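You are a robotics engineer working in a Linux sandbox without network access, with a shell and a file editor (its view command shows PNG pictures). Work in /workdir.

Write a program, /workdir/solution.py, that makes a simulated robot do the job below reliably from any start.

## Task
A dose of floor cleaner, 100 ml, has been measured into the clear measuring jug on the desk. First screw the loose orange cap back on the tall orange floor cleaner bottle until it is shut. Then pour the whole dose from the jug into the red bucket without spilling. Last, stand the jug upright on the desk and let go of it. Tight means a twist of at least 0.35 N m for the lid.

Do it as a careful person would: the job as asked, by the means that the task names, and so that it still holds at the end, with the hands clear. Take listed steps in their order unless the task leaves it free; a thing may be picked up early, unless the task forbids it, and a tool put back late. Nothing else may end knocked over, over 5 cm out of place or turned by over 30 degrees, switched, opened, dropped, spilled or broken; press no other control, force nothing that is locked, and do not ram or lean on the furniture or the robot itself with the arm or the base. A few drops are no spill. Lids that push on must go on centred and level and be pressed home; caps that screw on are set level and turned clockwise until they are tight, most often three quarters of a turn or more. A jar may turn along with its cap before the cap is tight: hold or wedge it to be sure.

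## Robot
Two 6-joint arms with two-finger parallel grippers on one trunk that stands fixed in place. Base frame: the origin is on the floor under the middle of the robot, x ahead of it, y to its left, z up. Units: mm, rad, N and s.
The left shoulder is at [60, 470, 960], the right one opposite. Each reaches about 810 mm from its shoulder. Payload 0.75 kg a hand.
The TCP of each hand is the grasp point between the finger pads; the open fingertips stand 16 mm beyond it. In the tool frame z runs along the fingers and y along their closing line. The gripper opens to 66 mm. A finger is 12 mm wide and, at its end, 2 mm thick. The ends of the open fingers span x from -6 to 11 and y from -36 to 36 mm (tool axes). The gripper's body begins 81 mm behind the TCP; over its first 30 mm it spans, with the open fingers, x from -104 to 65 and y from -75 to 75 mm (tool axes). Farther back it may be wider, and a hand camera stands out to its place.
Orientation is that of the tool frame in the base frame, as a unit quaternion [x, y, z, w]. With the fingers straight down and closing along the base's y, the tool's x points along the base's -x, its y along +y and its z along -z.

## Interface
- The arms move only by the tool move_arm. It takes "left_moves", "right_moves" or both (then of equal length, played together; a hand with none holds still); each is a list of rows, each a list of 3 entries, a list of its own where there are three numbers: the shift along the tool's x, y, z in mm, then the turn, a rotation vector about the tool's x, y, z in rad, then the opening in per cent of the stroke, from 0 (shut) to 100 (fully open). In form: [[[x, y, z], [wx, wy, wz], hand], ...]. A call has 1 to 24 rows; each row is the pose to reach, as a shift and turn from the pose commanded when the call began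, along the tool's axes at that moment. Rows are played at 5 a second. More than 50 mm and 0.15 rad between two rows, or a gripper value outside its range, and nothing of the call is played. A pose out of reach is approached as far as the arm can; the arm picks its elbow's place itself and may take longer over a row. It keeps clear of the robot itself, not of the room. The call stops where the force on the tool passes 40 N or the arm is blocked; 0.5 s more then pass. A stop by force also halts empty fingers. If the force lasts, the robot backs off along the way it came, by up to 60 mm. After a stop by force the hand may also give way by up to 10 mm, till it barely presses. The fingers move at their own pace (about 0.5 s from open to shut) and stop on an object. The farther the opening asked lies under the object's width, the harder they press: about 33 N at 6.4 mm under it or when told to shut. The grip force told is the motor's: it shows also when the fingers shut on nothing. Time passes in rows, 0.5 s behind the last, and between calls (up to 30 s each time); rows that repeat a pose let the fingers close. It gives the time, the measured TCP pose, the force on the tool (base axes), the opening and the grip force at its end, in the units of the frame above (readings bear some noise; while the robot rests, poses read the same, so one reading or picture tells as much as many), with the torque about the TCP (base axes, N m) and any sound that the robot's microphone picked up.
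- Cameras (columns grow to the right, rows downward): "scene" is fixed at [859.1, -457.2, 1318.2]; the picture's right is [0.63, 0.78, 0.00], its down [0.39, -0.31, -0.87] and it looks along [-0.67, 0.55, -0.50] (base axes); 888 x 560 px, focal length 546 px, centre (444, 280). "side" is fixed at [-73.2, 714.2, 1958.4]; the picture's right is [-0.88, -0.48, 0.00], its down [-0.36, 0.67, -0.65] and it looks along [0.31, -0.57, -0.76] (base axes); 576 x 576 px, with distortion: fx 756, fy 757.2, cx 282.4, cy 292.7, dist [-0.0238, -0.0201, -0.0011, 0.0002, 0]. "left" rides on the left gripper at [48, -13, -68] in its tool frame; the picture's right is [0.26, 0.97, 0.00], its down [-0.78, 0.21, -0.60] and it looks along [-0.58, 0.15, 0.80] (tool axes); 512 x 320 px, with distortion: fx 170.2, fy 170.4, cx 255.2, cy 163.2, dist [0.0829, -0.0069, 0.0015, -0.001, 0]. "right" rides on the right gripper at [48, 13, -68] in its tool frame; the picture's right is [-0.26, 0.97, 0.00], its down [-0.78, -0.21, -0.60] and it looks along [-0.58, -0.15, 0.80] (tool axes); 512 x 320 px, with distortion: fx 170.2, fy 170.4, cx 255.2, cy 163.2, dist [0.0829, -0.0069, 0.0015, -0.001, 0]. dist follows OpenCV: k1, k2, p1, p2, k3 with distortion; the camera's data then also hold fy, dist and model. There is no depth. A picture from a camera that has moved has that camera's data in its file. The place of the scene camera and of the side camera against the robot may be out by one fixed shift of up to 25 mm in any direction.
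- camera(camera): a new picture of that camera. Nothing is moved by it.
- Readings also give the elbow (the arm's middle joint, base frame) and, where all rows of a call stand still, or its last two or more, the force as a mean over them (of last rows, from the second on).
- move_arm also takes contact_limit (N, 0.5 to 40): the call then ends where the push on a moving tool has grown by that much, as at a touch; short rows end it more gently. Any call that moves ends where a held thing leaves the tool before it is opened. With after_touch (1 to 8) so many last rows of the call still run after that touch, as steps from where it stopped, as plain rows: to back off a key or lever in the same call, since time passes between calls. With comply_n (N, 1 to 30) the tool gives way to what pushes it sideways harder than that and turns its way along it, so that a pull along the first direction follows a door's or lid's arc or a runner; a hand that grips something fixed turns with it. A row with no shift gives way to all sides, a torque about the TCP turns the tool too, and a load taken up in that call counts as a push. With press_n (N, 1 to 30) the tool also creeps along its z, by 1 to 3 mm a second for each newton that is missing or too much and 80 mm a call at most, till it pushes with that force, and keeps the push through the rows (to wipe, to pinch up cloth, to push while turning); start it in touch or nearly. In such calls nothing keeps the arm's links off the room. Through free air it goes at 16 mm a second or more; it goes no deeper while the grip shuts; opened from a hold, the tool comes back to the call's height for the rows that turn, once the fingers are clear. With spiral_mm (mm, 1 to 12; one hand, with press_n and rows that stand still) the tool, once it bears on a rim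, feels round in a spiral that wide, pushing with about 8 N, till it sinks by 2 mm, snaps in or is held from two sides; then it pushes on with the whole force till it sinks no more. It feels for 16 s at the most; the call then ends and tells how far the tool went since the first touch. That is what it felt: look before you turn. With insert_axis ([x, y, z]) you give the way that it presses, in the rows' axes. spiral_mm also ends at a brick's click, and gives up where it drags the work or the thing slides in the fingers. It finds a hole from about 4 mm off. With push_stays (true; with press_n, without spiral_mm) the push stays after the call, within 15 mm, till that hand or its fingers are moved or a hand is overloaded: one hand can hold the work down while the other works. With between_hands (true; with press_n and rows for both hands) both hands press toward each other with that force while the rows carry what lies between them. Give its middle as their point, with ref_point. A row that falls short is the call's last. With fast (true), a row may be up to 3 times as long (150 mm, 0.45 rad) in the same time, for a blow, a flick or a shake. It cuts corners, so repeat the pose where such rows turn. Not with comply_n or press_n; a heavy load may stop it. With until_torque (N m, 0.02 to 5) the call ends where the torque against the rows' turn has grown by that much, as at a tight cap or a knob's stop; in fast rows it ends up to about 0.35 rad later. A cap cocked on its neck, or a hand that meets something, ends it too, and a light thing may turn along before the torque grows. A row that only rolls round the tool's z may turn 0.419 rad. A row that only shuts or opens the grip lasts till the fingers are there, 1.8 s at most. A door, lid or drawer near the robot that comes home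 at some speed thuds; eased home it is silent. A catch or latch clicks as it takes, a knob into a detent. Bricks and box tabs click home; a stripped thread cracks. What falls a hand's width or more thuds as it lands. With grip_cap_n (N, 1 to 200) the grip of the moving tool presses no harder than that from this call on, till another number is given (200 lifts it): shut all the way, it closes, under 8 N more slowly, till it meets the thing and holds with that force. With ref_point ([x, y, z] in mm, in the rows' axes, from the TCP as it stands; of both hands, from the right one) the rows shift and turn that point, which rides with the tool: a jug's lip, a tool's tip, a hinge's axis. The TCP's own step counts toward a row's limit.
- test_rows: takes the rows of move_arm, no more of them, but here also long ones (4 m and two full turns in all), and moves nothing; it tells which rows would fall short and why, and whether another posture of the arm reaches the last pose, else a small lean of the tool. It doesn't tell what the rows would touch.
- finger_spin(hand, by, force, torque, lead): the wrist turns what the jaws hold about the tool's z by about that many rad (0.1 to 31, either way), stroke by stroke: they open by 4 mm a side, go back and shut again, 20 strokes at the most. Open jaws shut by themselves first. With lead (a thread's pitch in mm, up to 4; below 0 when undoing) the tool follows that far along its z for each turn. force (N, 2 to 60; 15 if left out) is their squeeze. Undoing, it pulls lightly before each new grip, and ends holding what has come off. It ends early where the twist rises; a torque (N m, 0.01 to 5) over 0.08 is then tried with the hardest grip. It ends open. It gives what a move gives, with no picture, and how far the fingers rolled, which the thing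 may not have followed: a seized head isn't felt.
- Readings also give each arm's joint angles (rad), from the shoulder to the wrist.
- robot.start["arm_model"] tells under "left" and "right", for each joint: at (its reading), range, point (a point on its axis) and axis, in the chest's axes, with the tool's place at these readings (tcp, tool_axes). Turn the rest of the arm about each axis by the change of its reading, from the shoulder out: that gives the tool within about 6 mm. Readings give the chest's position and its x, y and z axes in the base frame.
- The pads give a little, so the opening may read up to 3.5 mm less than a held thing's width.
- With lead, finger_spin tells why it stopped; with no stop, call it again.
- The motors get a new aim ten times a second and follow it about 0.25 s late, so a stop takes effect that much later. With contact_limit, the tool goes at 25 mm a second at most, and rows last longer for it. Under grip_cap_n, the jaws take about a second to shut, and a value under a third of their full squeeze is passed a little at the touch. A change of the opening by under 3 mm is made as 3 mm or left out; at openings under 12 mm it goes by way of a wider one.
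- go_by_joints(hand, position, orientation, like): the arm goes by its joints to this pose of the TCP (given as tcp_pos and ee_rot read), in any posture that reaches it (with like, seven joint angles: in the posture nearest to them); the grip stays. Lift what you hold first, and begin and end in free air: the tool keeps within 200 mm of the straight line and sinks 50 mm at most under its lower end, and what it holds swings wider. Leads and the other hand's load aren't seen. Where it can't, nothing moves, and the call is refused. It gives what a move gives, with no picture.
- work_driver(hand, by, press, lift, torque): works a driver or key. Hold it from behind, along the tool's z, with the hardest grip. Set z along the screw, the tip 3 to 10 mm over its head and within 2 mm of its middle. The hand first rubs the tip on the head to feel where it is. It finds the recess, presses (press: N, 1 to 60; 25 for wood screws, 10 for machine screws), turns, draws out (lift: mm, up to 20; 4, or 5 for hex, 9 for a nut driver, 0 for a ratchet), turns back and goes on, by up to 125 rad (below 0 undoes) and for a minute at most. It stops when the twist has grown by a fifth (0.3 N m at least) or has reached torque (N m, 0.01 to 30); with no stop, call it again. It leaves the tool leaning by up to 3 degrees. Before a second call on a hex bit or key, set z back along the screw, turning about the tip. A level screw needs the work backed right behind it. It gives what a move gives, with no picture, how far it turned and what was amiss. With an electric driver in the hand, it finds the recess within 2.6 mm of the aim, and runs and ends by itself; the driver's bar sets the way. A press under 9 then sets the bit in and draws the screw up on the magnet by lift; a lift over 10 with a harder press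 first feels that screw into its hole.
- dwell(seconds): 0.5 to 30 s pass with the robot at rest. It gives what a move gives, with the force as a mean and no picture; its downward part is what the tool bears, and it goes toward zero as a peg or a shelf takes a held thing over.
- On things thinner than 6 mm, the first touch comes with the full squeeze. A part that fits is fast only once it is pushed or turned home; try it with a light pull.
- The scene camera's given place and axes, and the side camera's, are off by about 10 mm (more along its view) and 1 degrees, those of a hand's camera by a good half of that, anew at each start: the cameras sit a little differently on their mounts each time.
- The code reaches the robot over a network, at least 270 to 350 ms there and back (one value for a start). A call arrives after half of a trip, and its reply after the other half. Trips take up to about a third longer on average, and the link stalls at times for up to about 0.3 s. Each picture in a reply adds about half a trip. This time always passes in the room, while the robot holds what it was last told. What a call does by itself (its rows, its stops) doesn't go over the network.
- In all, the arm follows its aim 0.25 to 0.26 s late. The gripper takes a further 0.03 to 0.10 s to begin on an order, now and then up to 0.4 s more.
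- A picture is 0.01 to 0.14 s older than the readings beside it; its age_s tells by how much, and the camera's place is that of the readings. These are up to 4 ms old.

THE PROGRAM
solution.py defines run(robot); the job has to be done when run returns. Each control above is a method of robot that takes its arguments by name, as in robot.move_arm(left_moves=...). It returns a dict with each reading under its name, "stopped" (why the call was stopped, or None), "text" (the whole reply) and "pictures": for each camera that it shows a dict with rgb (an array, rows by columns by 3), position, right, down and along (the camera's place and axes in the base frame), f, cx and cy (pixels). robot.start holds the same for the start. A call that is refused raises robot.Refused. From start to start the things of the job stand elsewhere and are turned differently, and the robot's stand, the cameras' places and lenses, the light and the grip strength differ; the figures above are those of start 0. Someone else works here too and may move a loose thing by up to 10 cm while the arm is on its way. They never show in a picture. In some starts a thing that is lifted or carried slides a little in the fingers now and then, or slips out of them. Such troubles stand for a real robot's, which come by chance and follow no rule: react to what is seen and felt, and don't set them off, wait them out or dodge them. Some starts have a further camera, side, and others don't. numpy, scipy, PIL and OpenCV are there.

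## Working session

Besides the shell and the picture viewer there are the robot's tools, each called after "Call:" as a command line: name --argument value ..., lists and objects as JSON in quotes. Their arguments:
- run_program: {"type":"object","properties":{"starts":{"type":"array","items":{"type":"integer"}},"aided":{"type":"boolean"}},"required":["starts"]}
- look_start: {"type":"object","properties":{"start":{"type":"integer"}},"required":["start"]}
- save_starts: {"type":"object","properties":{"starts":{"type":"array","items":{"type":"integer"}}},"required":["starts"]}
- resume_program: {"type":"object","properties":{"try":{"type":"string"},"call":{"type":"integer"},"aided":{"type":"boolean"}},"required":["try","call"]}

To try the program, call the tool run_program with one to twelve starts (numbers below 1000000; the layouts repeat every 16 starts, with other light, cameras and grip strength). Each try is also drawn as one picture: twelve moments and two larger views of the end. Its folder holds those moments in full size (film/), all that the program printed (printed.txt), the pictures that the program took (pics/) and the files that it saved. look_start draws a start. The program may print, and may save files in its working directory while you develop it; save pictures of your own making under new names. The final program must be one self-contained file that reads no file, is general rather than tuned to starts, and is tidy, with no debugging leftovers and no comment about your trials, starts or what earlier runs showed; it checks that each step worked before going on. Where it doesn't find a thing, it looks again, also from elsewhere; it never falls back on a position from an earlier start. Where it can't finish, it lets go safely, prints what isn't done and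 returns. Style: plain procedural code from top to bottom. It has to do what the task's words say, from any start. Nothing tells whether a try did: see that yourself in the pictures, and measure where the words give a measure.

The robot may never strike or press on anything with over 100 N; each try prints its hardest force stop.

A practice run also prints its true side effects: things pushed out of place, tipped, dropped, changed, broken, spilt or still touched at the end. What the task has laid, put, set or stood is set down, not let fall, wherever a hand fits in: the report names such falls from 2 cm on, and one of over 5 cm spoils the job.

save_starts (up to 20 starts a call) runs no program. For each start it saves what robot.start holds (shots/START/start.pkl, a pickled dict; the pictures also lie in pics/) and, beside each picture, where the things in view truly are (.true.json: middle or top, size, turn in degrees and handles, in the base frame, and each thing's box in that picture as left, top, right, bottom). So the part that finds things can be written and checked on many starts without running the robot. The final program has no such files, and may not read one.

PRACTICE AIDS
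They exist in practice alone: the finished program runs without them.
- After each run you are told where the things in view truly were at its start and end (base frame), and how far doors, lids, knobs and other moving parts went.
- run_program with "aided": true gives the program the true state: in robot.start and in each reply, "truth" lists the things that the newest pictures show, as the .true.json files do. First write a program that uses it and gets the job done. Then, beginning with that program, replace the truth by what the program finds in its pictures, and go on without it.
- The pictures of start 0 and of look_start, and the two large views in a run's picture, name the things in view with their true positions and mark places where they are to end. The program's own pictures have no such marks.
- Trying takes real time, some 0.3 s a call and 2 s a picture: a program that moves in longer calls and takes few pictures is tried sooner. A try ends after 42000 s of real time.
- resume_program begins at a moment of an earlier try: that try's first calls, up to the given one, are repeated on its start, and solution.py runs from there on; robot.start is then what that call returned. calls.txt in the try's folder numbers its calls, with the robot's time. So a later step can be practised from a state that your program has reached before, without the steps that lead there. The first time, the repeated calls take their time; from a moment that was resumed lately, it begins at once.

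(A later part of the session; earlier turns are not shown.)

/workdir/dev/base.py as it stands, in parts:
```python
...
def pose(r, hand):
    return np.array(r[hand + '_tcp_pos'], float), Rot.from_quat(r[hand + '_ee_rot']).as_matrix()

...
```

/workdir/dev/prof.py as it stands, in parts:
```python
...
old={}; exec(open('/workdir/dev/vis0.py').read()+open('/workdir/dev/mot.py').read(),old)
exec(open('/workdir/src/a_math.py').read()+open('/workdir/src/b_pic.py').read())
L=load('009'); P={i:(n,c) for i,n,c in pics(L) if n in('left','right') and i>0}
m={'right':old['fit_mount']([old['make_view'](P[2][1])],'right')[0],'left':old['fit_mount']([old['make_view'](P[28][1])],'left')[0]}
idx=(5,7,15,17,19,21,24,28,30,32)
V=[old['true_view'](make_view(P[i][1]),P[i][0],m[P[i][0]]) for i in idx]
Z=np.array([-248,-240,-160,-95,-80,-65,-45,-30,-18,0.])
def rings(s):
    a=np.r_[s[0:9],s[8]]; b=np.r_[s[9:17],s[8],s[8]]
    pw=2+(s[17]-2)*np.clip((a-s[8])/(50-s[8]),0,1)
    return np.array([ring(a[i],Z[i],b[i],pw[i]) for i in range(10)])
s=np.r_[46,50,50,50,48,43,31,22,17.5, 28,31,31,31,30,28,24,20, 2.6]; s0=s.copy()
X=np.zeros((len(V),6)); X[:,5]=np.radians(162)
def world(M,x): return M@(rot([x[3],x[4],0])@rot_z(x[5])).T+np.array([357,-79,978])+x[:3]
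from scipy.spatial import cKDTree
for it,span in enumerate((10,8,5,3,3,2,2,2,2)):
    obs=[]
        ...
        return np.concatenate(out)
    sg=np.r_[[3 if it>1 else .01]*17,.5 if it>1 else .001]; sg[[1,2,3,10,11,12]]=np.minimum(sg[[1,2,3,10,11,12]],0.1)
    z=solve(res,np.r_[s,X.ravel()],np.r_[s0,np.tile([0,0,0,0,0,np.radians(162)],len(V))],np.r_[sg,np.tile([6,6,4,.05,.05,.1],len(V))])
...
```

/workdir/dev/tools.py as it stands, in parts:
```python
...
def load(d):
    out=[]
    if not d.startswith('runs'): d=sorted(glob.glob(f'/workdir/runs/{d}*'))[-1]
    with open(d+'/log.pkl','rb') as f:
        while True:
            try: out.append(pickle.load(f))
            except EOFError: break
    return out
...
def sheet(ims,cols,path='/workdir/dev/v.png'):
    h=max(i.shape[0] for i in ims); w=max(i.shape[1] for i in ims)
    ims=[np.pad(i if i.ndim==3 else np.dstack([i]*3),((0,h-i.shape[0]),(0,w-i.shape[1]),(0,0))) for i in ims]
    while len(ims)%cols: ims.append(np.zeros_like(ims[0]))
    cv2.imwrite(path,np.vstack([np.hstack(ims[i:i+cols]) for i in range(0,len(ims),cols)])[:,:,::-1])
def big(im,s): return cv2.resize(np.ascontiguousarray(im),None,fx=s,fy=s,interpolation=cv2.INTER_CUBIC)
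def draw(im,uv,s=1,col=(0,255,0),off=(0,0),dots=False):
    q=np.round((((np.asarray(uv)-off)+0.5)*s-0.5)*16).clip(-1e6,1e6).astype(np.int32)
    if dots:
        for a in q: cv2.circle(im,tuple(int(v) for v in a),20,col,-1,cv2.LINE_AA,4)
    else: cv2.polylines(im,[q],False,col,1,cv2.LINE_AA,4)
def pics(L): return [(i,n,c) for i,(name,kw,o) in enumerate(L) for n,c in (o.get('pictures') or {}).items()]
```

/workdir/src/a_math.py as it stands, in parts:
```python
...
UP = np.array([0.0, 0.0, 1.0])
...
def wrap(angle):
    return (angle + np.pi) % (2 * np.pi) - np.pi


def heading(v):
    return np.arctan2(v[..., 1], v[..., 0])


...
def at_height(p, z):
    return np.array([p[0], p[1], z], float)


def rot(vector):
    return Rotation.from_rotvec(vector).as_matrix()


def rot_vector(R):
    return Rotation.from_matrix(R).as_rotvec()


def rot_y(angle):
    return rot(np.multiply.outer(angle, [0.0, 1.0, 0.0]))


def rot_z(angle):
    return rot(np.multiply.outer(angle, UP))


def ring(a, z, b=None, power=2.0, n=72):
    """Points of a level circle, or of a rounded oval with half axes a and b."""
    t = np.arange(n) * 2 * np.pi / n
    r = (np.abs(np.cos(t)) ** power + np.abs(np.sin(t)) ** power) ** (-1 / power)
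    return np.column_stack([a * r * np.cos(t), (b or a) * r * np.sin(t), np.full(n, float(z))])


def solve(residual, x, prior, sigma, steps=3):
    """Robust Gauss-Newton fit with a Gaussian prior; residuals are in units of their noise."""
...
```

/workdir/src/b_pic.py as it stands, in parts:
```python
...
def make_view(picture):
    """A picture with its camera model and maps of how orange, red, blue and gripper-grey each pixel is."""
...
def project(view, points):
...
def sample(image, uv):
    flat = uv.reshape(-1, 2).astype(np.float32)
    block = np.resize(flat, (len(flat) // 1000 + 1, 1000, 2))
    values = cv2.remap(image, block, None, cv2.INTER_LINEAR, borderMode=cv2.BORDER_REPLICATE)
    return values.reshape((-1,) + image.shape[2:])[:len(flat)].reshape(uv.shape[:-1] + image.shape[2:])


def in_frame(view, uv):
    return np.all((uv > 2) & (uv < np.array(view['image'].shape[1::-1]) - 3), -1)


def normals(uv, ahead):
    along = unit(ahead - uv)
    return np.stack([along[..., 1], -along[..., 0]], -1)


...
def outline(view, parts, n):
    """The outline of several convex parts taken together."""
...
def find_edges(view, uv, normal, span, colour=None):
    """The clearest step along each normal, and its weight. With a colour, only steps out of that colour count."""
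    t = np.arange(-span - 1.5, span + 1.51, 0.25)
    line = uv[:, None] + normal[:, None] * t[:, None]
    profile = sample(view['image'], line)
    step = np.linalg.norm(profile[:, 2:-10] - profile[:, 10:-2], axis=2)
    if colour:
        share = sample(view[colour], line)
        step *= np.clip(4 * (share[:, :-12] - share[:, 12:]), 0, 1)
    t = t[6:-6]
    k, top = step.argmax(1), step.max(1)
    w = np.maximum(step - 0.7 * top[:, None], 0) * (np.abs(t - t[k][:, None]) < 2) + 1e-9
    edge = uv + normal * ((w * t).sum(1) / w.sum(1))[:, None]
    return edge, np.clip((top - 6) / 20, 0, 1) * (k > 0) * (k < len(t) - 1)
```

View /workdir/dev/v.png

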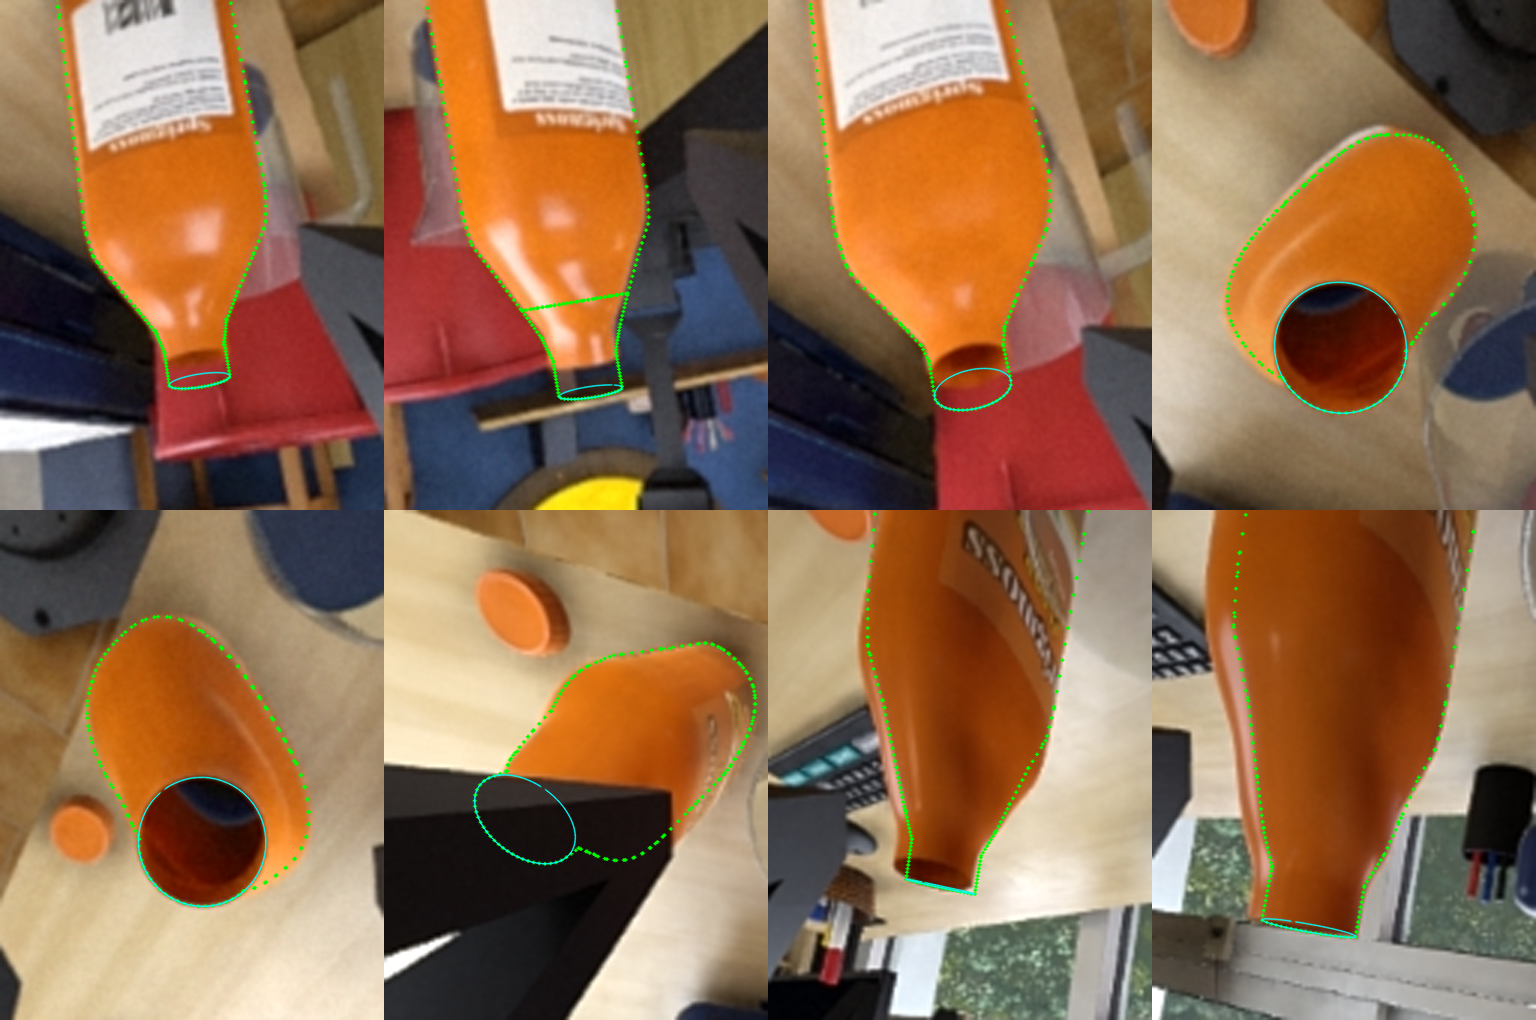

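```bash
cd /workdir; python3 - <<'E'
s=open('src/b_pic.py').read()
s=s.replace("""        share = sample(view[colour], line)
        step *= np.clip(4 * (share[:, :-12] - share[:, 12:]), 0, 1)
""","""        inner, outer = (np.maximum(sample(view[colour], line), sample(view[colour], line + d * normal[:, None]))
                        for d in (-2, 2))
        step *= np.clip(3 * (inner[:, :-12] - outer[:, 12:]), 0, 1)
""")
open('src/b_pic.py','w').write(s)
s=open('dev/prof.py').read()
s=s.replace("Z=np.array([-248,-240,-160,-95,-80,-65,-45,-30,-18,0.])","Z=np.array([-248,-240,-160,-98,-85,-70,-50,-37,-27,-12.])")
s=s.replace("ring(a[i],Z[i],","ring(a[i],Z[i]+(i==9)*s[18],").replace("[46,50,50,50,48,43,31,22,17.5, 28,31,31,31,30,28,24,20, 2.6]","[45,50,50,50,49,43,30,22,17.5, 26,31,31,31,30,28,24,20, 2.6,0]")
s=s.replace("z[:18]","z[:19]").replace("z[18:]","z[19:]").replace(".5 if it>1 else .001]",".5 if it>1 else .001,3]").replace("(10,8,5,3,3,2,2,2,2)","(10,8,5,3,3,3,3,2,2,2,2,2)").replace("idx=(5,7,15,17,19,21,24,28,30,32)","idx=(5,7,15,17,19,21,24,13,30,32)")
s=s.replace("X[:,5]=np.radians(162)","X[:,5]=np.radians(159); X[:4,1]=-5; X[7:,1]=-5")
open('dev/prof.py','w').write(s)
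E
python3 dev/prof.py | tail -15
```

```text
2 0.25916295194925154
2 0.2604859251305235
[-248. -240. -160.  -98.  -85.  -70.  -50.  -37.  -27.  -12.] 
 [48.65 49.7  49.99 49.69 44.42 35.43 23.24 17.88 16.84] 
 [ 31.04  30.41  30.93  31.22  27.49  22.55  17.38  12.3    2.52 -13.14]
[[  5.     5.9   -2.37   9.72  -1.94   2.52 161.82]
 [  7.    -0.92  -7.5    5.92  -0.36   1.89 162.78]
 [ 15.     7.02  -8.87   8.    -0.88   2.47 155.33]
 [ 17.     3.49  -2.36  10.65  -0.69   1.42 156.67]
 [ 19.     1.83   0.26  13.04  -0.04  -0.87 158.62]
 [ 21.     1.64   1.52  12.85  -1.24  -0.92 155.66]
 [ 24.     2.67   1.93  13.39  -1.54   0.26 159.02]
 [ 13.    -2.74  -9.79   8.22  -0.76   1.93 172.42]
 [ 30.    -5.42   1.89  21.31  -1.53  -0.59 149.25]
 [ 32.   -18.     9.11  15.39  -7.44  -7.27 146.8 ]]
```

View /workdir/dev/v.png

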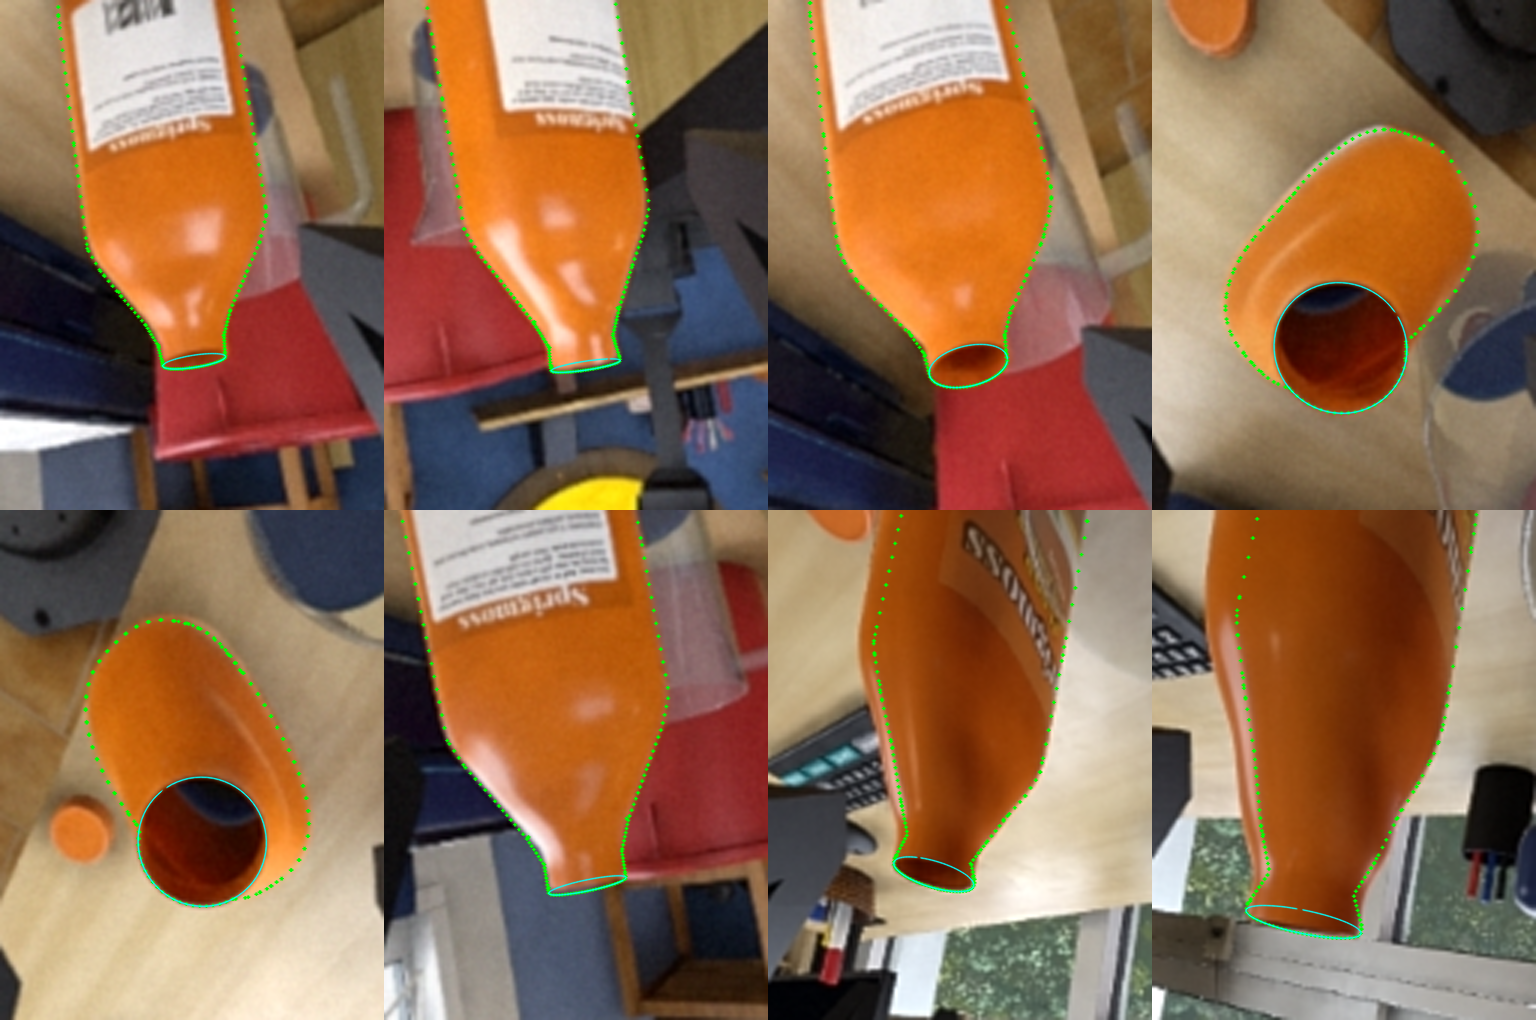

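```bash
cd /workdir; cat > dev/prof.py <<'E'
import sys; sys.path.insert(0,'/workdir/dev')
from tools import *
old={}; exec(open('/workdir/dev/vis0.py').read()+open('/workdir/dev/mot.py').read(),old)
exec(open('/workdir/src/a_math.py').read()+open('/workdir/src/b_pic.py').read())
L=load('009'); P={i:(n,c) for i,n,c in pics(L) if n in('left','right') and i>0}
m={'right':old['fit_mount']([old['make_view'](P[2][1])],'right')[0],'left':old['fit_mount']([old['make_view'](P[28][1])],'left')[0]}
idx=[5,7,15,17,19,21,24,13,30,32]
V=[old['true_view'](make_view(P[i][1]),P[i][0],m[P[i][0]]) for i in idx]
X0=[[357,-79,970,0,0,np.radians(159)]]*len(V); SG=[[6,6,5,.04,.04,.06]]*len(V)
for st in (0,9,12):
    S=pickle.load(open(f'shots/{st}/start.pkl','rb')); t=[a for a in json.load(open(glob.glob(f'shots/{st}/pics/*scene.true.json')[0]))['things'] if 'bottle' in a['name']][0]
    V.append(make_view(S['pictures']['scene'])); X0.append(t['centre'][:2]+[966,0,0,np.radians(t['yaw'])]); SG.append([12,12,12,.015,.015,.015]); idx.append(-st)
X0=np.array(X0,float); X=X0.copy()
Z=np.array([-236,-228,-150,-86,-73,-58,-38,-25,-12,0.])
def rings(s):
    a=np.r_[s[0:9],s[8]]; b=np.r_[s[9:17],s[8],s[8]]
    pw=2+(s[17]-2)*np.clip((a-s[8])/(50-s[8]),0,1)
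    return np.array([ring(a[i],Z[i]+(i<2)*s[18],b[i],pw[i]) for i in range(10)])
s=np.r_[46,50,50,50,49,43,30,22,17, 27,31,31,31,30,28,23,19.5, 2.6,0]; s0=s.copy()
def world(M,x): return M@(rot([x[3],x[4],0])@rot_z(x[5])).T+x[:3]
for v,x in zip(V,X):
    W=world(rings(s),x); pts,nr=outline(v,[W[i:i+2].reshape(-1,3) for i in range(9)],20)
    a=np.arange(-30,31,3.); G=np.stack(np.meshgrid(a,a,a),-1).reshape(-1,1,3)
    uv=project(v,pts+G); sc=((sample(v['orange'],uv-2*nr)-sample(v['orange'],uv+2*nr))*in_frame(v,uv)).mean(1)-1e-4*(G[:,0]**2).sum(1)
    x[:3]+=G[sc.argmax(),0]
for it,span in enumerate((8,8,5,5,4,4,3,3,3,3,2,2,2,2,2)):
    obs=[]
    M=rings(s)
    for v,x in zip(V,X):
        W=world(M,x)
        pts,nr=outline(v,[W[i:i+2].reshape(-1,3) for i in range(9)],60)
        loc=(pts-x[:3])@(rot([x[3],x[4],0])@rot_z(x[5]))
        fi=np.interp(loc[:,2],M[:,0,2],np.arange(10)); i0=np.minimum(fi.astype(int),8); fr=(fi-i0)[:,None]
        j=np.array([np.argmin(np.linalg.norm(M[a]*(1-f)+M[a+1]*f-l,axis=1)) for a,f,l in zip(i0,fr,loc)])
        uv=project(v,pts); e,w=find_edges(v,uv,nr,span,'orange'); w=w*in_frame(v,uv)*(sample(v['grey'],e+3*nr)<0.5)
        o=[(i0,fr,j,nr,e,w)]
        if v['p'][2]>1030:
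            u=project(v,W[9]); n2=normals(u,np.roll(u,-1,0)); e,w=find_edges(v,u,n2,min(span,3))
            o.append((np.full(72,8),np.ones((72,1)),np.arange(72),n2,e,w))
        obs.append([np.concatenate(c) for c in zip(*o)])
    def res(z):
        M=rings(z[:19]); out=[]
        for v,x,(i0,fr,j,nr,e,w) in zip(V,z[19:].reshape(-1,6),obs):
            out.append(((project(v,world(M[i0,j]*(1-fr)+M[i0+1,j]*fr,x))-e)*nr).sum(1)*w/(0.15*span))
        return np.concatenate(out)
    sg=np.r_[[2 if it>1 else .01]*17,.5 if it>1 else .001,5]; sg[[1,2,10,11]]=0.01
    z=solve(res,np.r_[s,X.ravel()],np.r_[s0,X0.ravel()],np.r_[sg,np.ravel(SG)])
    s=z[:19]; X=z[19:].reshape(-1,6); r=res(z)
print(np.median(np.abs(r[r!=0]))*.3); print(Z,'\n',s[:9],'\n',s[9:]); print(np.c_[idx,(X-X0)[:,:3],np.degrees((X-X0)[:,3:])])
ims=[]
for k in (0,3,4,6,8,9,10,12):
    v,x=V[k],X[k]; W=world(rings(s),x); pts,nr=outline(v,[W[i:i+2].reshape(-1,3) for i in range(9)],60)
    uv=project(v,x[None,:3]-[0,0,60 if k<10 else 110])[0]; H,Wd=v['image'].shape[:2]
    x0,y0=int(np.clip(uv[0]-64,0,Wd-128)),int(np.clip(uv[1]-100,0,H-200))
    im=big(v['image'].astype(np.uint8)[y0:y0+200,x0:x0+128],2.5); draw(im,project(v,pts),2.5,off=(x0,y0),dots=True); draw(im,project(v,W[9]),2.5,(0,255,255),off=(x0,y0)); ims.append(im)
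sheet(ims,4)
E
python3 dev/prof.py
```

```text
0.16050110288212915
[-236. -228. -150.  -86.  -73.  -58.  -38.  -25.  -12.    0.] 
 [44.48 50.   50.   50.73 49.19 43.23 30.76 23.3  16.89] 
 [25.7  30.99 31.   31.76 29.44 24.5  22.56 18.87  2.67 -6.08]
[[  5.     0.6  -10.77  -8.01   2.65   0.38   1.02]
 [  7.     0.84  -3.69 -10.41  -0.46   2.05  -0.38]
 [ 15.     3.15   1.05  -8.91  -0.03   2.5    2.17]
 [ 17.     3.22  -1.88  -7.02  -0.15   1.24  -2.34]
 [ 19.     2.38   0.29  -4.72   0.07  -1.14  -1.41]
 [ 21.     2.15   0.83  -4.81  -1.44  -0.93  -1.43]
 [ 24.     2.38   1.06  -4.8   -1.96  -0.04  -1.51]
 [ 13.    -4.25 -11.71  -9.5    3.59  -0.21  -3.63]
 [ 30.    -1.14  -6.11   1.45  -2.83   0.63   2.76]
 [ 32.    11.02 -14.94   0.05  -1.16   0.65  -3.24]
 [  0.   -11.95   4.93   5.66   0.95   1.47  -0.67]
 [ -9.    24.07 -11.68 -14.84  -0.01  -0.72  -0.55]
 [-12.    14.49 -23.03   3.96  -0.54   0.05   0.14]]
```

View /workdir/dev/v.png

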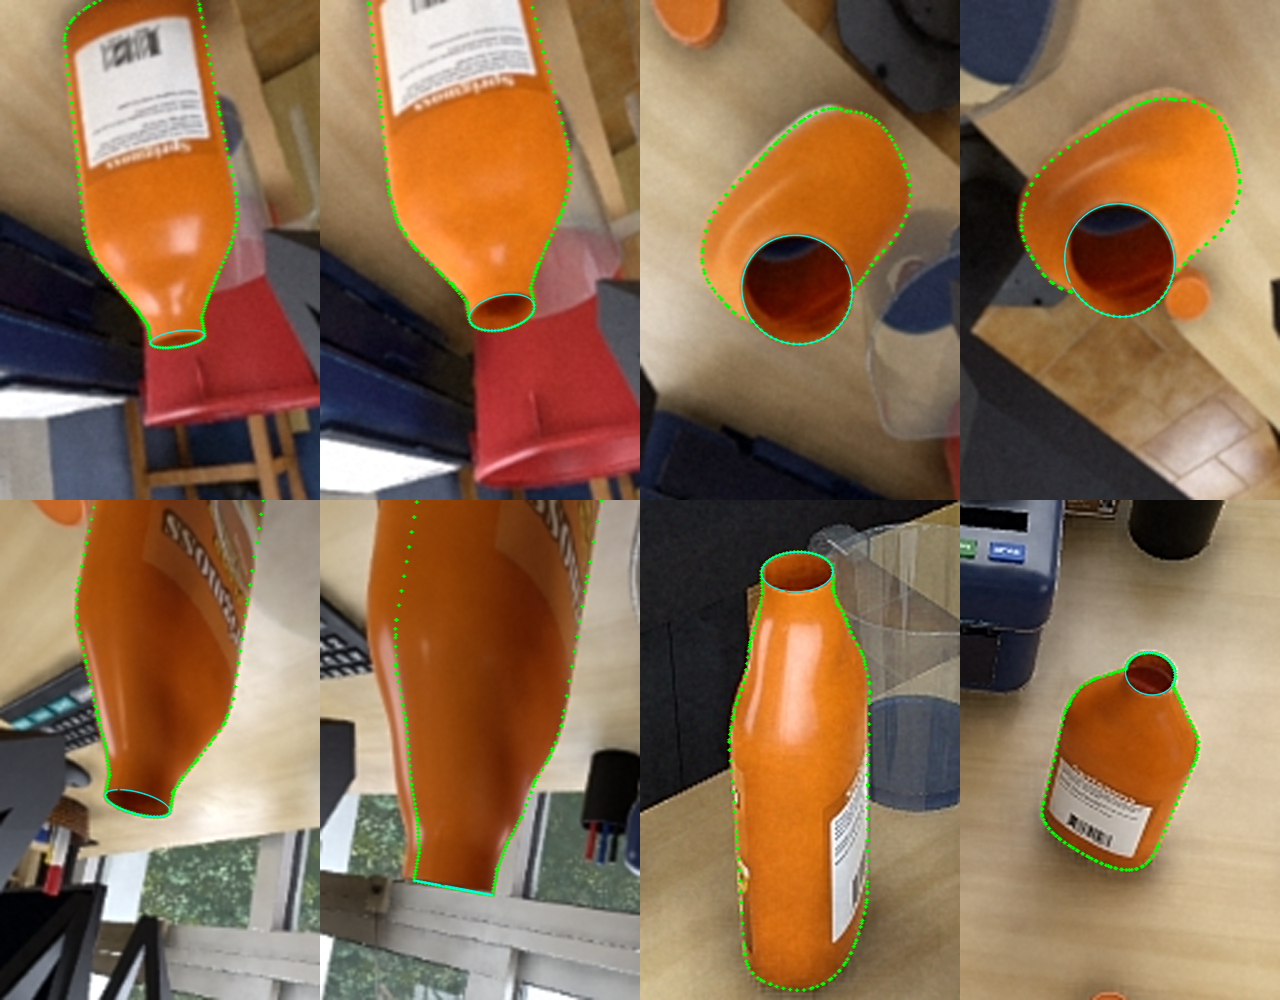

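```bash
cd /workdir; cat > /tmp/a.py <<'E'
import sys; sys.path.insert(0,'/workdir/dev')
from tools import *
for r in ('004','005','006','007'):
    L=load(r); z=None; out=[]
    for i,(n,kw,o) in enumerate(L):
        if 'right_tcp_pos' in o: z=o['right_tcp_pos'][2]; w=o['right_gripper_width']
        for c in (o.get('pictures') or {}): out.append((i,c[0:2],round(z),round(w)))
    print(r,out[4:])
E
python3 /tmp/a.py
```

```text
004 [(7, 'ri', 810, 66), (12, 'ri', 780, 66), (18, 'ri', 755, 66), (20, 'ri', 754, 38), (22, 'ri', 796, 38), (24, 'ri', 1044, 38), (32, 'ri', 1043, 38), (35, 'ri', 1042, 38), (40, 'ri', 1044, 38), (46, 'ri', 1041, 38), (52, 'ri', 1044, 38), (54, 'ri', 1043, 38), (59, 'ri', 1043, 38), (64, 'ri', 1018, 38)]
005 [(29, 'ri', 981, 38)]
006 [(12, 'ri', 980, 39), (14, 'ri', 979, 39)]
007 [(2, 'si', 1099, 66), (4, 'si', 1101, 66), (6, 'si', 1101, 36)]
```

```bash
cd /workdir; cat > /tmp/a.py <<'E'
import sys; sys.path.insert(0,'/workdir/dev')
from tools import *
ims=[]
for r,ii in (('004',(12,46,64)),('005',(29,)),('006',(14,))):
    L=load(r)
    for i in ii: ims.append(big(L[i][2]['pictures']['right']['rgb'][0:200,160:360],2))
f=sorted(glob.glob('/workdir/runs/005*/film/*')); print(f)
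im=cv2.imread(f[-1])[:,:,::-1]; print(im.shape); ims.append(im[100:500,250:650])
sheet(ims,3)
E
python3 /tmp/a.py
```

```text
['/workdir/runs/005_start1/film/00_0s.png', '/workdir/runs/005_start1/film/01_12s.png', '/workdir/runs/005_start1/film/02_22s.png', '/workdir/runs/005_start1/film/03_33s.png', '/workdir/runs/005_start1/film/04_45s.png', '/workdir/runs/005_start1/film/05_56s.png', '/workdir/runs/005_start1/film/06_69s.png', '/workdir/runs/005_start1/film/07_80s.png', '/workdir/runs/005_start1/film/08_96s.png', '/workdir/runs/005_start1/film/09_108s.png', '/workdir/runs/005_start1/film/10_122s.png', '/workdir/runs/005_start1/film/11_134s.png']
(400, 640, 3)
```

View /workdir/dev/v.png

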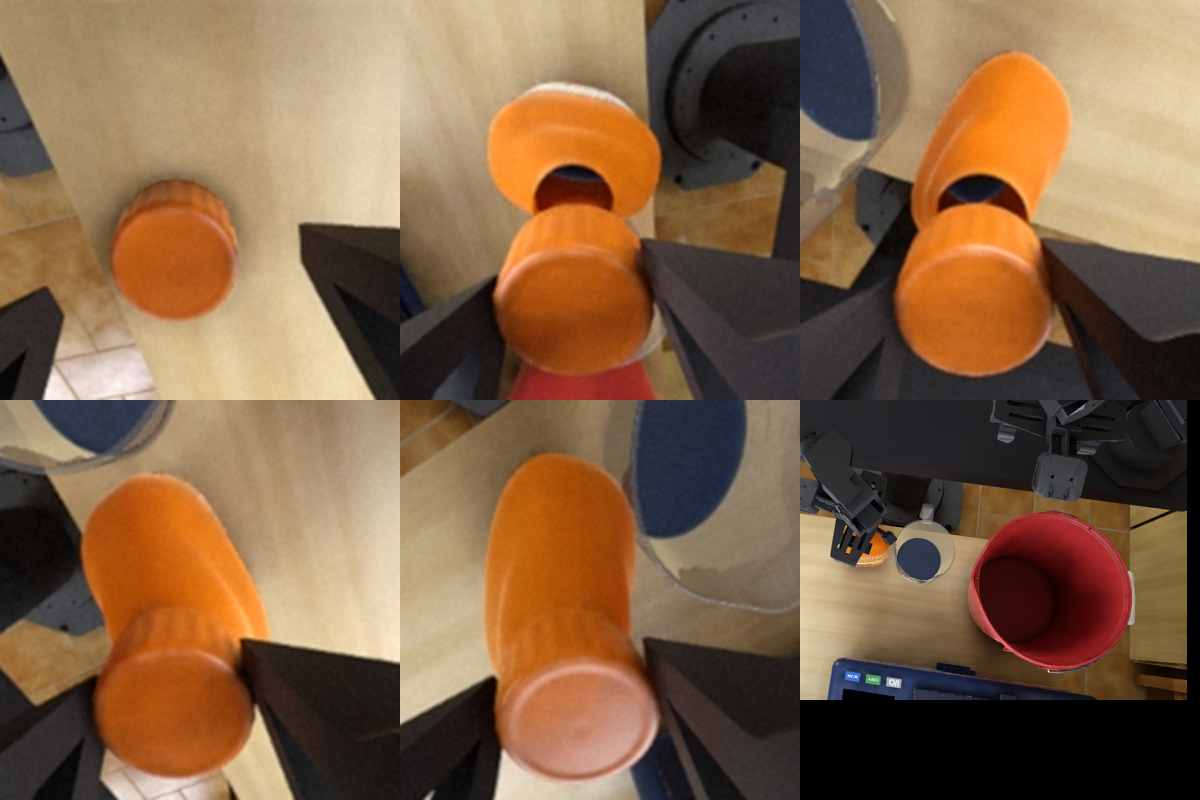

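```bash
cd /workdir; cat > src/d_kin.py <<'E'
# ---------------------------------------------------------------- the arms' geometry

SIDE = {'right': 1, 'left': -1}
UPPER_ARM, FOREARM, HAND, CRANK = 305.9, 300.0, 199.7, 0.196
LOWEST = np.array([-3.054, -1.815, CRANK, -3.054, -1.832, -3.054])
HIGHEST = np.array([3.054, 1.221, 3.106, 3.054, 2.199, 3.054])


def shoulder(hand):
    return np.array([60.0, -470.0 * SIDE[hand], 960.0])


def links(hand, q):
    """Elbow, wrist and tool axes for one or many sets of six joint angles."""
    q0, q1, q2, q3, q4, q5 = (q * [SIDE[hand], 1, 1, SIDE[hand], 1, SIDE[hand]]).T
    elbow = shoulder(hand) + UPPER_ARM * (rot_z(q0) @ rot_y(q1 + CRANK))[..., 2]
    forearm = rot_z(q0) @ rot_y(q1 + q2)
    return elbow, elbow + FOREARM * forearm[..., 2], forearm @ rot_z(q3) @ rot_y(q4) @ rot_z(q5)


def forward(hand, q):
    _, wrist, R = links(hand, q)
    return wrist + HAND * R[..., 2], R


def inverse(hand, poses, like):
    """Joint angles along a row of poses, keeping the wrist posture nearest to the one before."""
    p, R = np.array([pose[0] for pose in poses], float), np.array([pose[1] for pose in poses])
    d = p - HAND * R[..., 2] - shoulder(hand)
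    cosine = ((d ** 2).sum(1) - UPPER_ARM ** 2 - FOREARM ** 2) / (2 * UPPER_ARM * FOREARM)
    bend = np.where(cosine < 1, np.arccos(np.clip(cosine, -1, 1)), 1 - cosine)
    q0 = heading(d)
    q1 = np.arctan2(np.hypot(d[:, 0], d[:, 1]), d[:, 2]) - CRANK
    q1 -= np.arctan2(FOREARM * np.sin(bend), UPPER_ARM + FOREARM * np.cos(bend))
    M = (rot_z(q0) @ rot_y(q1 + bend + CRANK)).transpose(0, 2, 1) @ R
    q3, q4, q5 = heading(M[:, :, 2]), np.arccos(np.clip(M[:, 2, 2], -1, 1)), heading(M[:, 2] * [-1, 1, 1])
    s = SIDE[hand]
    plain, flipped = (np.column_stack([s * q0, q1, bend + CRANK, s * wrap(q3 + k * np.pi), (-1) ** k * q4,
                                       s * wrap(q5 + k * np.pi)]) for k in (0, 1))
    path = []
    for a, b in zip(plain, flipped):
        like = a if abs(a[3] - like[3]) + abs(a[4] - like[4]) < abs(b[3] - like[3]) + abs(b[4] - like[4]) else b
        path.append(like)
    return np.array(path)


def hand_down(yaw, lean=0.0):
    """Tool axes with the fingers down and leaning toward the heading yaw; the camera is on the other side."""
    return rot_z(yaw) @ rot_y(np.pi - lean)


def line(poses, step=20.0, turn=0.1):
    """Poses at short steps along straight lines through the given ones."""
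    out = [poses[0]]
    for (p0, R0), (p1, R1) in zip(poses, poses[1:]):
        w = rot_vector(R0.T @ R1)
        n = int(np.ceil(max(np.linalg.norm(p1 - p0) / step, np.linalg.norm(w) / turn, 1)))
        shares = np.arange(1, n + 1)[:, None] / n
        out += zip(p0 + (p1 - p0) * shares, R0 @ rot(w * shares))
    return out


def joint_line(postures, turn=0.1):
    """Joint angles at short steps along straight lines through the given ones."""
    out = [postures[0]]
    for a, b in zip(postures, postures[1:]):
        n = int(np.linalg.norm((b - a) * [1.6, 1.6, 1.4, 1, 1, 1]) / turn) + 1
        out += list(np.linspace(a, b, n + 1)[1:])
    return np.array(out)


def hand_balls(width):
    """Balls (x, y, z, radius in tool axes) that cover the gripper; the first FINGER_BALLS are its fingers."""
    h = width / 2
    fingers = [(4, h + 2, 8, 6), (3, h + 6, -10, 13), (12, h + 12, -32, 15), (-8, h + 12, -32, 15)]
    body = [(14, h + 15, -57, 18), (-14, h + 15, -57, 18), (0, 57, -90, 23), (0, 22, -92, 26), (52, 10, -80, 18)]
    pairs = [(x, s * y, z, r) for x, y, z, r in fingers + body for s in (-1, 1)]
    return np.array(pairs + [(-88, 0, -118, 31), (-48, 0, -125, 23), (0, 0, -125, 38), (0, 0, -165, 36)], float)


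FINGER_BALLS = 8


def place_balls(hand, path, balls):
    """Centres (pose, ball, xyz) and radii of the tool's balls and of the forearm along a joint path."""
    elbow, wrist, R = links(hand, np.atleast_2d(path))
    on_tool = wrist[:, None] + (balls[:, :3] + HAND * UP) @ R.transpose(0, 2, 1)
    on_forearm = wrist[:, None] + (elbow - wrist)[:, None] * np.linspace(0, 1, 8)[:, None]
    return np.concatenate([on_tool, on_forearm], 1), np.r_[balls[:, 3], np.full(8, 38.0)]


def joint_room(path):
    """How far a joint path keeps from the joints' ends; negative if it passes one or the wrist must flip."""
    ends = np.minimum(path - LOWEST, HIGHEST - path) - [0, 0, 0.08, 0, 0, 0]
    return min(ends.min(), 0.8 - np.abs(np.diff(path, axis=0)).max(initial=0))


E
cat > src/f_move.py <<'E'
# ---------------------------------------------------------------- moving an arm

class Failed(Exception):
    """A step went wrong in a way that it cannot put right by itself."""


def make_arm(robot, hand):
    arm = dict(robot=robot, hand=hand, grip=100.0, mount=np.zeros(6), mounts=[],
               lag_up=np.array([3, 0, 5, 2, 4, 4]) / 1000, lag_down=np.array([-5, -36, -17, -2, -6, -6]) / 1000)
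    read(arm, robot.start)
    arm['aim'] = arm['q']
    return arm


def read(arm, reply):
    hand = arm['hand']
    arm['q'] = np.delete(np.array(reply[hand + '_joint angles'], float), 2)
    arm['p'], arm['R'] = np.array(reply[hand + '_tcp_pos'], float), Rotation.from_quat(reply[hand + '_ee_rot']).as_matrix()
    arm['width'], arm['torque'] = reply[hand + '_gripper_width'], np.array(reply[hand + '_wrist_torque'])


def play(arm, aims, **options):
    """Command a row of joint angles. False if the call was stopped."""
    hand, robot = arm['hand'], arm['robot']
    way = [arm['aim']]
    for aim in np.clip(aims, LOWEST + 0.02, HIGHEST - 0.02):
        (p0, R0), (p1, R1) = forward(hand, way[-1]), forward(hand, aim)
        n = int(max(np.linalg.norm(p1 - p0) / 42, np.linalg.norm(rot_vector(R0.T @ R1)) / 0.135)) + 1
        way += list(np.linspace(way[-1], aim, n + 1)[1:])
    for k in range(1, len(way), 24):
        part = way[k:k + 24]
        p0, R0 = forward(hand, arm['aim'])
        rows = [[((p - p0) @ R0).tolist(), rot_vector(R0.T @ R).tolist(), float(arm['grip'])]
                for p, R in zip(*forward(hand, np.array(part)))]
        reply = robot.move_arm(**{hand + '_moves': rows}, **options)
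        read(arm, reply)
        arm['aim'] = part[-1]
        if reply['stopped']:
            arm['aim'] = arm['q']
            return False
        if 'out of reach' in reply['text']:
            take_new_aim(arm)
            return False
    return True


def take_new_aim(arm):
    """Command the pose where the hand is, so that the commanded pose is known again."""
    q = arm['q'] + (arm['lag_up'] + arm['lag_down']) / 2
    p, R = forward(arm['hand'], q)
    read(arm, arm['robot'].go_by_joints(hand=arm['hand'], position=p.tolist(), like=np.insert(q, 2, 0).tolist(),
                                        orientation=Rotation.from_matrix(R).as_quat().tolist()))
    arm['aim'] = q


def follow(arm, path, free=True, **options):
    """Move along a joint path, leading each soft joint by the lag that it has in its direction of motion.

    The lags are learnt again after each move through free air."""
    q, lag, sense, aims = arm['q'], arm['aim'] - arm['q'], np.zeros(6), []
    for goal in path:
        moving = np.abs(goal - q) > 0.0012
        sense = np.where(moving, np.sign(goal - q), sense)
        lag = np.where(sense > 0, arm['lag_up'], np.where(sense < 0, arm['lag_down'], lag))
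        q = np.where(moving, goal, q)
        aims.append(q + lag)
    done = play(arm, aims + aims[-1:], **options)
    if done and free:
        seen = np.clip(arm['aim'] - arm['q'], [-0.02, -0.09, -0.06, -0.04, -0.04, -0.03], 0.04)
        arm['lag_up'] = np.where(sense > 0, seen, np.maximum(arm['lag_up'], seen))
        arm['lag_down'] = np.where(sense < 0, seen, np.minimum(arm['lag_down'], seen))
    return done


def glide(arm, p, R, step=25.0, exact=False, **options):
    """Move the tool straight to a pose; if exact, correct until it is within a millimetre."""
    path = inverse(arm['hand'], line([(arm['p'], arm['R']), (p, R)], step), arm['q'])
    if np.abs(np.diff(path, axis=0)).max() > 0.8 or np.any((path[-1] < LOWEST) | (path[-1] > HIGHEST)):
        raise Failed('a pose is out of reach')
    done = follow(arm, path[1:], **options)
    for _ in range(3 if exact else 0):
        if done and np.linalg.norm(arm['p'] - p) > 1.0:
            done = follow(arm, path[-1:])
    return done


def set_grip(arm, width, **options):
    """Set the opening in mm, with 0 to squeeze."""
    arm['grip'] = width / 0.66
    play(arm, [arm['aim']] * 3, **options)


E
cat > dev/log.py <<'E'
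import pickle
np.set_printoptions(precision=2, suppress=True, linewidth=170)
class Log:
    def __init__(self, robot):
        self.r = robot; self.start = robot.start; self.Refused = robot.Refused; self.n = 0; self.last = robot.start
        self.f = open('log.pkl', 'wb'); pickle.dump(('start', {}, robot.start), self.f)
    def __getattr__(self, name):
        fn = getattr(self.r, name)
        def call(**kw):
            out = fn(**kw); self.n += 1
            if name != 'camera': self.last = out
            if name != 'camera' and (out.get('stopped') or 'out of reach' in out['text']): print('  !', self.n, [l[:200] for l in out['text'].split('\n') if 'reach' in l or 'stopped' in l])
            pickle.dump((name, kw, out), self.f); self.f.flush()
            return out
        return call
def show(tag, arm, p=None):
    r = arm['robot'].last; h = arm['hand']
    print(tag, '#%d' % arm['robot'].n, 'p', arm['p'] if p is None else arm['p'] - p, 'q', arm['q'][3:], 'F', np.array(r[h + '_force']), 'T', arm['torque'], 'w', arm['width'])
def truth(robot, tag, cam, *names):
    for t in robot.camera(camera=cam).get('truth', []):
        if any(n in t['name'] for n in names): print(tag, t['name'], t.get('centre'), t.get('yaw'), t.get('tilt'), t.get('foot_top_z'))
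E
python3 - <<'E'
import sys; sys.path.insert(0,'/workdir/dev')
from tools import *
exec(''.join(open('/workdir/src/'+f).read() for f in ('a_math.py','d_kin.py')))
L=load('010'); print(type(L[16][2].get('truth')))
for i in (0,14,25,46,53):
    o=L[i][2]; q=np.delete(o['left_joint angles'],2); p,R=forward('left',q); Rm=Rotation.from_quat(o['left_ee_rot']).as_matrix()
    print(p-o['left_tcp_pos'], 1000*rot_vector(R.T@Rm), inverse('left',[(o['left_tcp_pos'],Rm)],q)[0]-q)
for az in (-10,-30,-50):
  for flip in (0,np.pi):
    R=hand_down(np.radians(az),np.radians(85))@rot_z(flip)
    print(az,flip,inverse('left',[([357,-79,930],R)],np.array([0,0,1,0,-1,0]))[0])
E
```

```text
<class 'list'>
[-0.35  0.14  0.17] [ 0.12 -0.72 -1.11] [-0.  0. -0. -0. -0.  0.]
[-0.15 -0.23  0.57] [-2.71 -0.01  1.44] [-0.  0. -0. -0.  0. -0.]
[ 0.12 -0.13  0.02] [ 0.95 -1.08 -2.99] [ 0.   -0.    0.01 -0.   -0.    0.  ]
[-0.3  -0.06 -0.19] [ 0.17 -1.89 -2.26] [-0.   -0.01  0.03  0.   -0.01  0.01]
[ 0.12 -0.2  -0.23] [-0.16 -2.17 -1.8 ] [ 0.    0.   -0.01 -0.   -0.   -0.  ]
-10 0 [ 1.38  0.88  1.25  1.45 -1.21 -1.01]
-10 3.141592653589793 [ 1.38  0.88  1.25  1.45 -1.21  2.13]
-30 0 [ 1.3   0.72  1.58  1.04 -0.94 -0.71]
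-30 3.141592653589793 [ 1.3   0.72  1.58  1.04 -0.94  2.44]
-50 0 [ 1.17  0.63  1.75  0.43 -0.77 -0.29]
-50 3.141592653589793 [ 1.17  0.63  1.75  0.43 -0.77  2.85]
```

```bash
cd /workdir; python3 - <<'E'
import sys; sys.path.insert(0,'/workdir/dev')
from tools import *
L=load('004')
for i in (17,19,63):
    o=L[i][2]; R=Rot.from_quat(o['right_ee_rot']).as_matrix(); print(i,o['right_tcp_pos'],np.arctan2(-R[1,0],-R[0,0]))
E
cat > dev/e9.py <<'E'
def run(robot):
    robot = Log(robot)
    A = make_arm(robot, 'right'); B = make_arm(robot, 'left')
    follow(B, joint_line([B['q'], inverse('left', [([280, 400, 1150], hand_down(0))], B['q'])[0]]))
    R = hand_down(0.3); m = np.array([359.3, -78.2, 0])
    for d in ([0, 0, 1100], [0, 0, 1050], [0, 40, 1050], [0, -40, 1050], [30, 0, 1050], [0, 0, 1020], [0, 0, 1003]):
        glide(A, m + d, R, exact=True); robot.camera(camera='right')
    set_grip(A, 0)
    glide(A, m + [17, 0, 1000], R, exact=True)
    for z in range(996, 965, -3):
        glide(A, m + [17, 0, z], R, free=False); print(z, A['p'][2], end=' | ')
        if A['p'][2] - z > 5: break
    print(); robot.camera(camera='right')
    glide(A, m + [0, 0, 1050], R); set_grip(A, 66)
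    R = hand_down(CAPYAW); c = np.array(CAPXYZ)
    glide(A, at_height(c, 1050), R); glide(A, c + [0, 0, 30], R, exact=True); robot.camera(camera='right'); glide(A, c, R, exact=True); set_grip(A, 0)
    glide(A, at_height(c, 1030), R); R = hand_down(0.3)
    for off in ([0, 9], [0, 6], [6, 0], [0, 3], [0, 0]):
        glide(A, m + [*off, 1015], R, exact=True); truth(robot, 'hover', 'right', 'lid', 'cap')
        glide(A, m + [*off, 1003], R, exact=True)
        glide(A, m + [*off, 976], R, step=3, free=False); show(str(off), A, m); truth(robot, 'set', 'right', 'lid', 'cap', 'bottle')
    set_grip(A, 60); truth(robot, 'open', 'right', 'lid', 'cap', 'bottle')
    glide(A, m + [0, 0, 1020], R, exact=True); truth(robot, 'open', 'right', 'lid', 'cap', 'bottle')
    Rh = hand_down(np.radians(-18), np.radians(85)); g = np.array([357, -79, 925.]); pre = g - 70 * Rh[:, 2]
    q = inverse('left', [(pre + [0, 0, 150], Rh)], np.array([0, 0, 1, 0, -1, 0]))[0]
    follow(B, joint_line([B['q'], q])); show('high', B, pre); print(q); robot.camera(camera='left')
    glide(B, pre, Rh, exact=True); show('pre', B, pre); robot.camera(camera='left')
    glide(B, g - 45 * Rh[:, 2], Rh, exact=True); robot.camera(camera='left'); robot.camera(camera='side'); robot.camera(camera='right')
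E
```

```text
17 [321.2, -179.2, 754.7] -1.5962575381155664
19 [320.3, -179.2, 754.2] -1.596255640332005
63 [356.4, -79.0, 1017.6] -2.6297985812414035
```

```bash
cd /workdir; sed -i 's/CAPYAW/-1.596/; s/CAPXYZ/[321.2,-179.2,754.7]/' dev/e9.py; cat src/a_math.py src/b_pic.py src/d_kin.py src/f_move.py dev/log.py dev/e9.py > solution.py; python3 -c "import solution"
```

```text
(no output)
```

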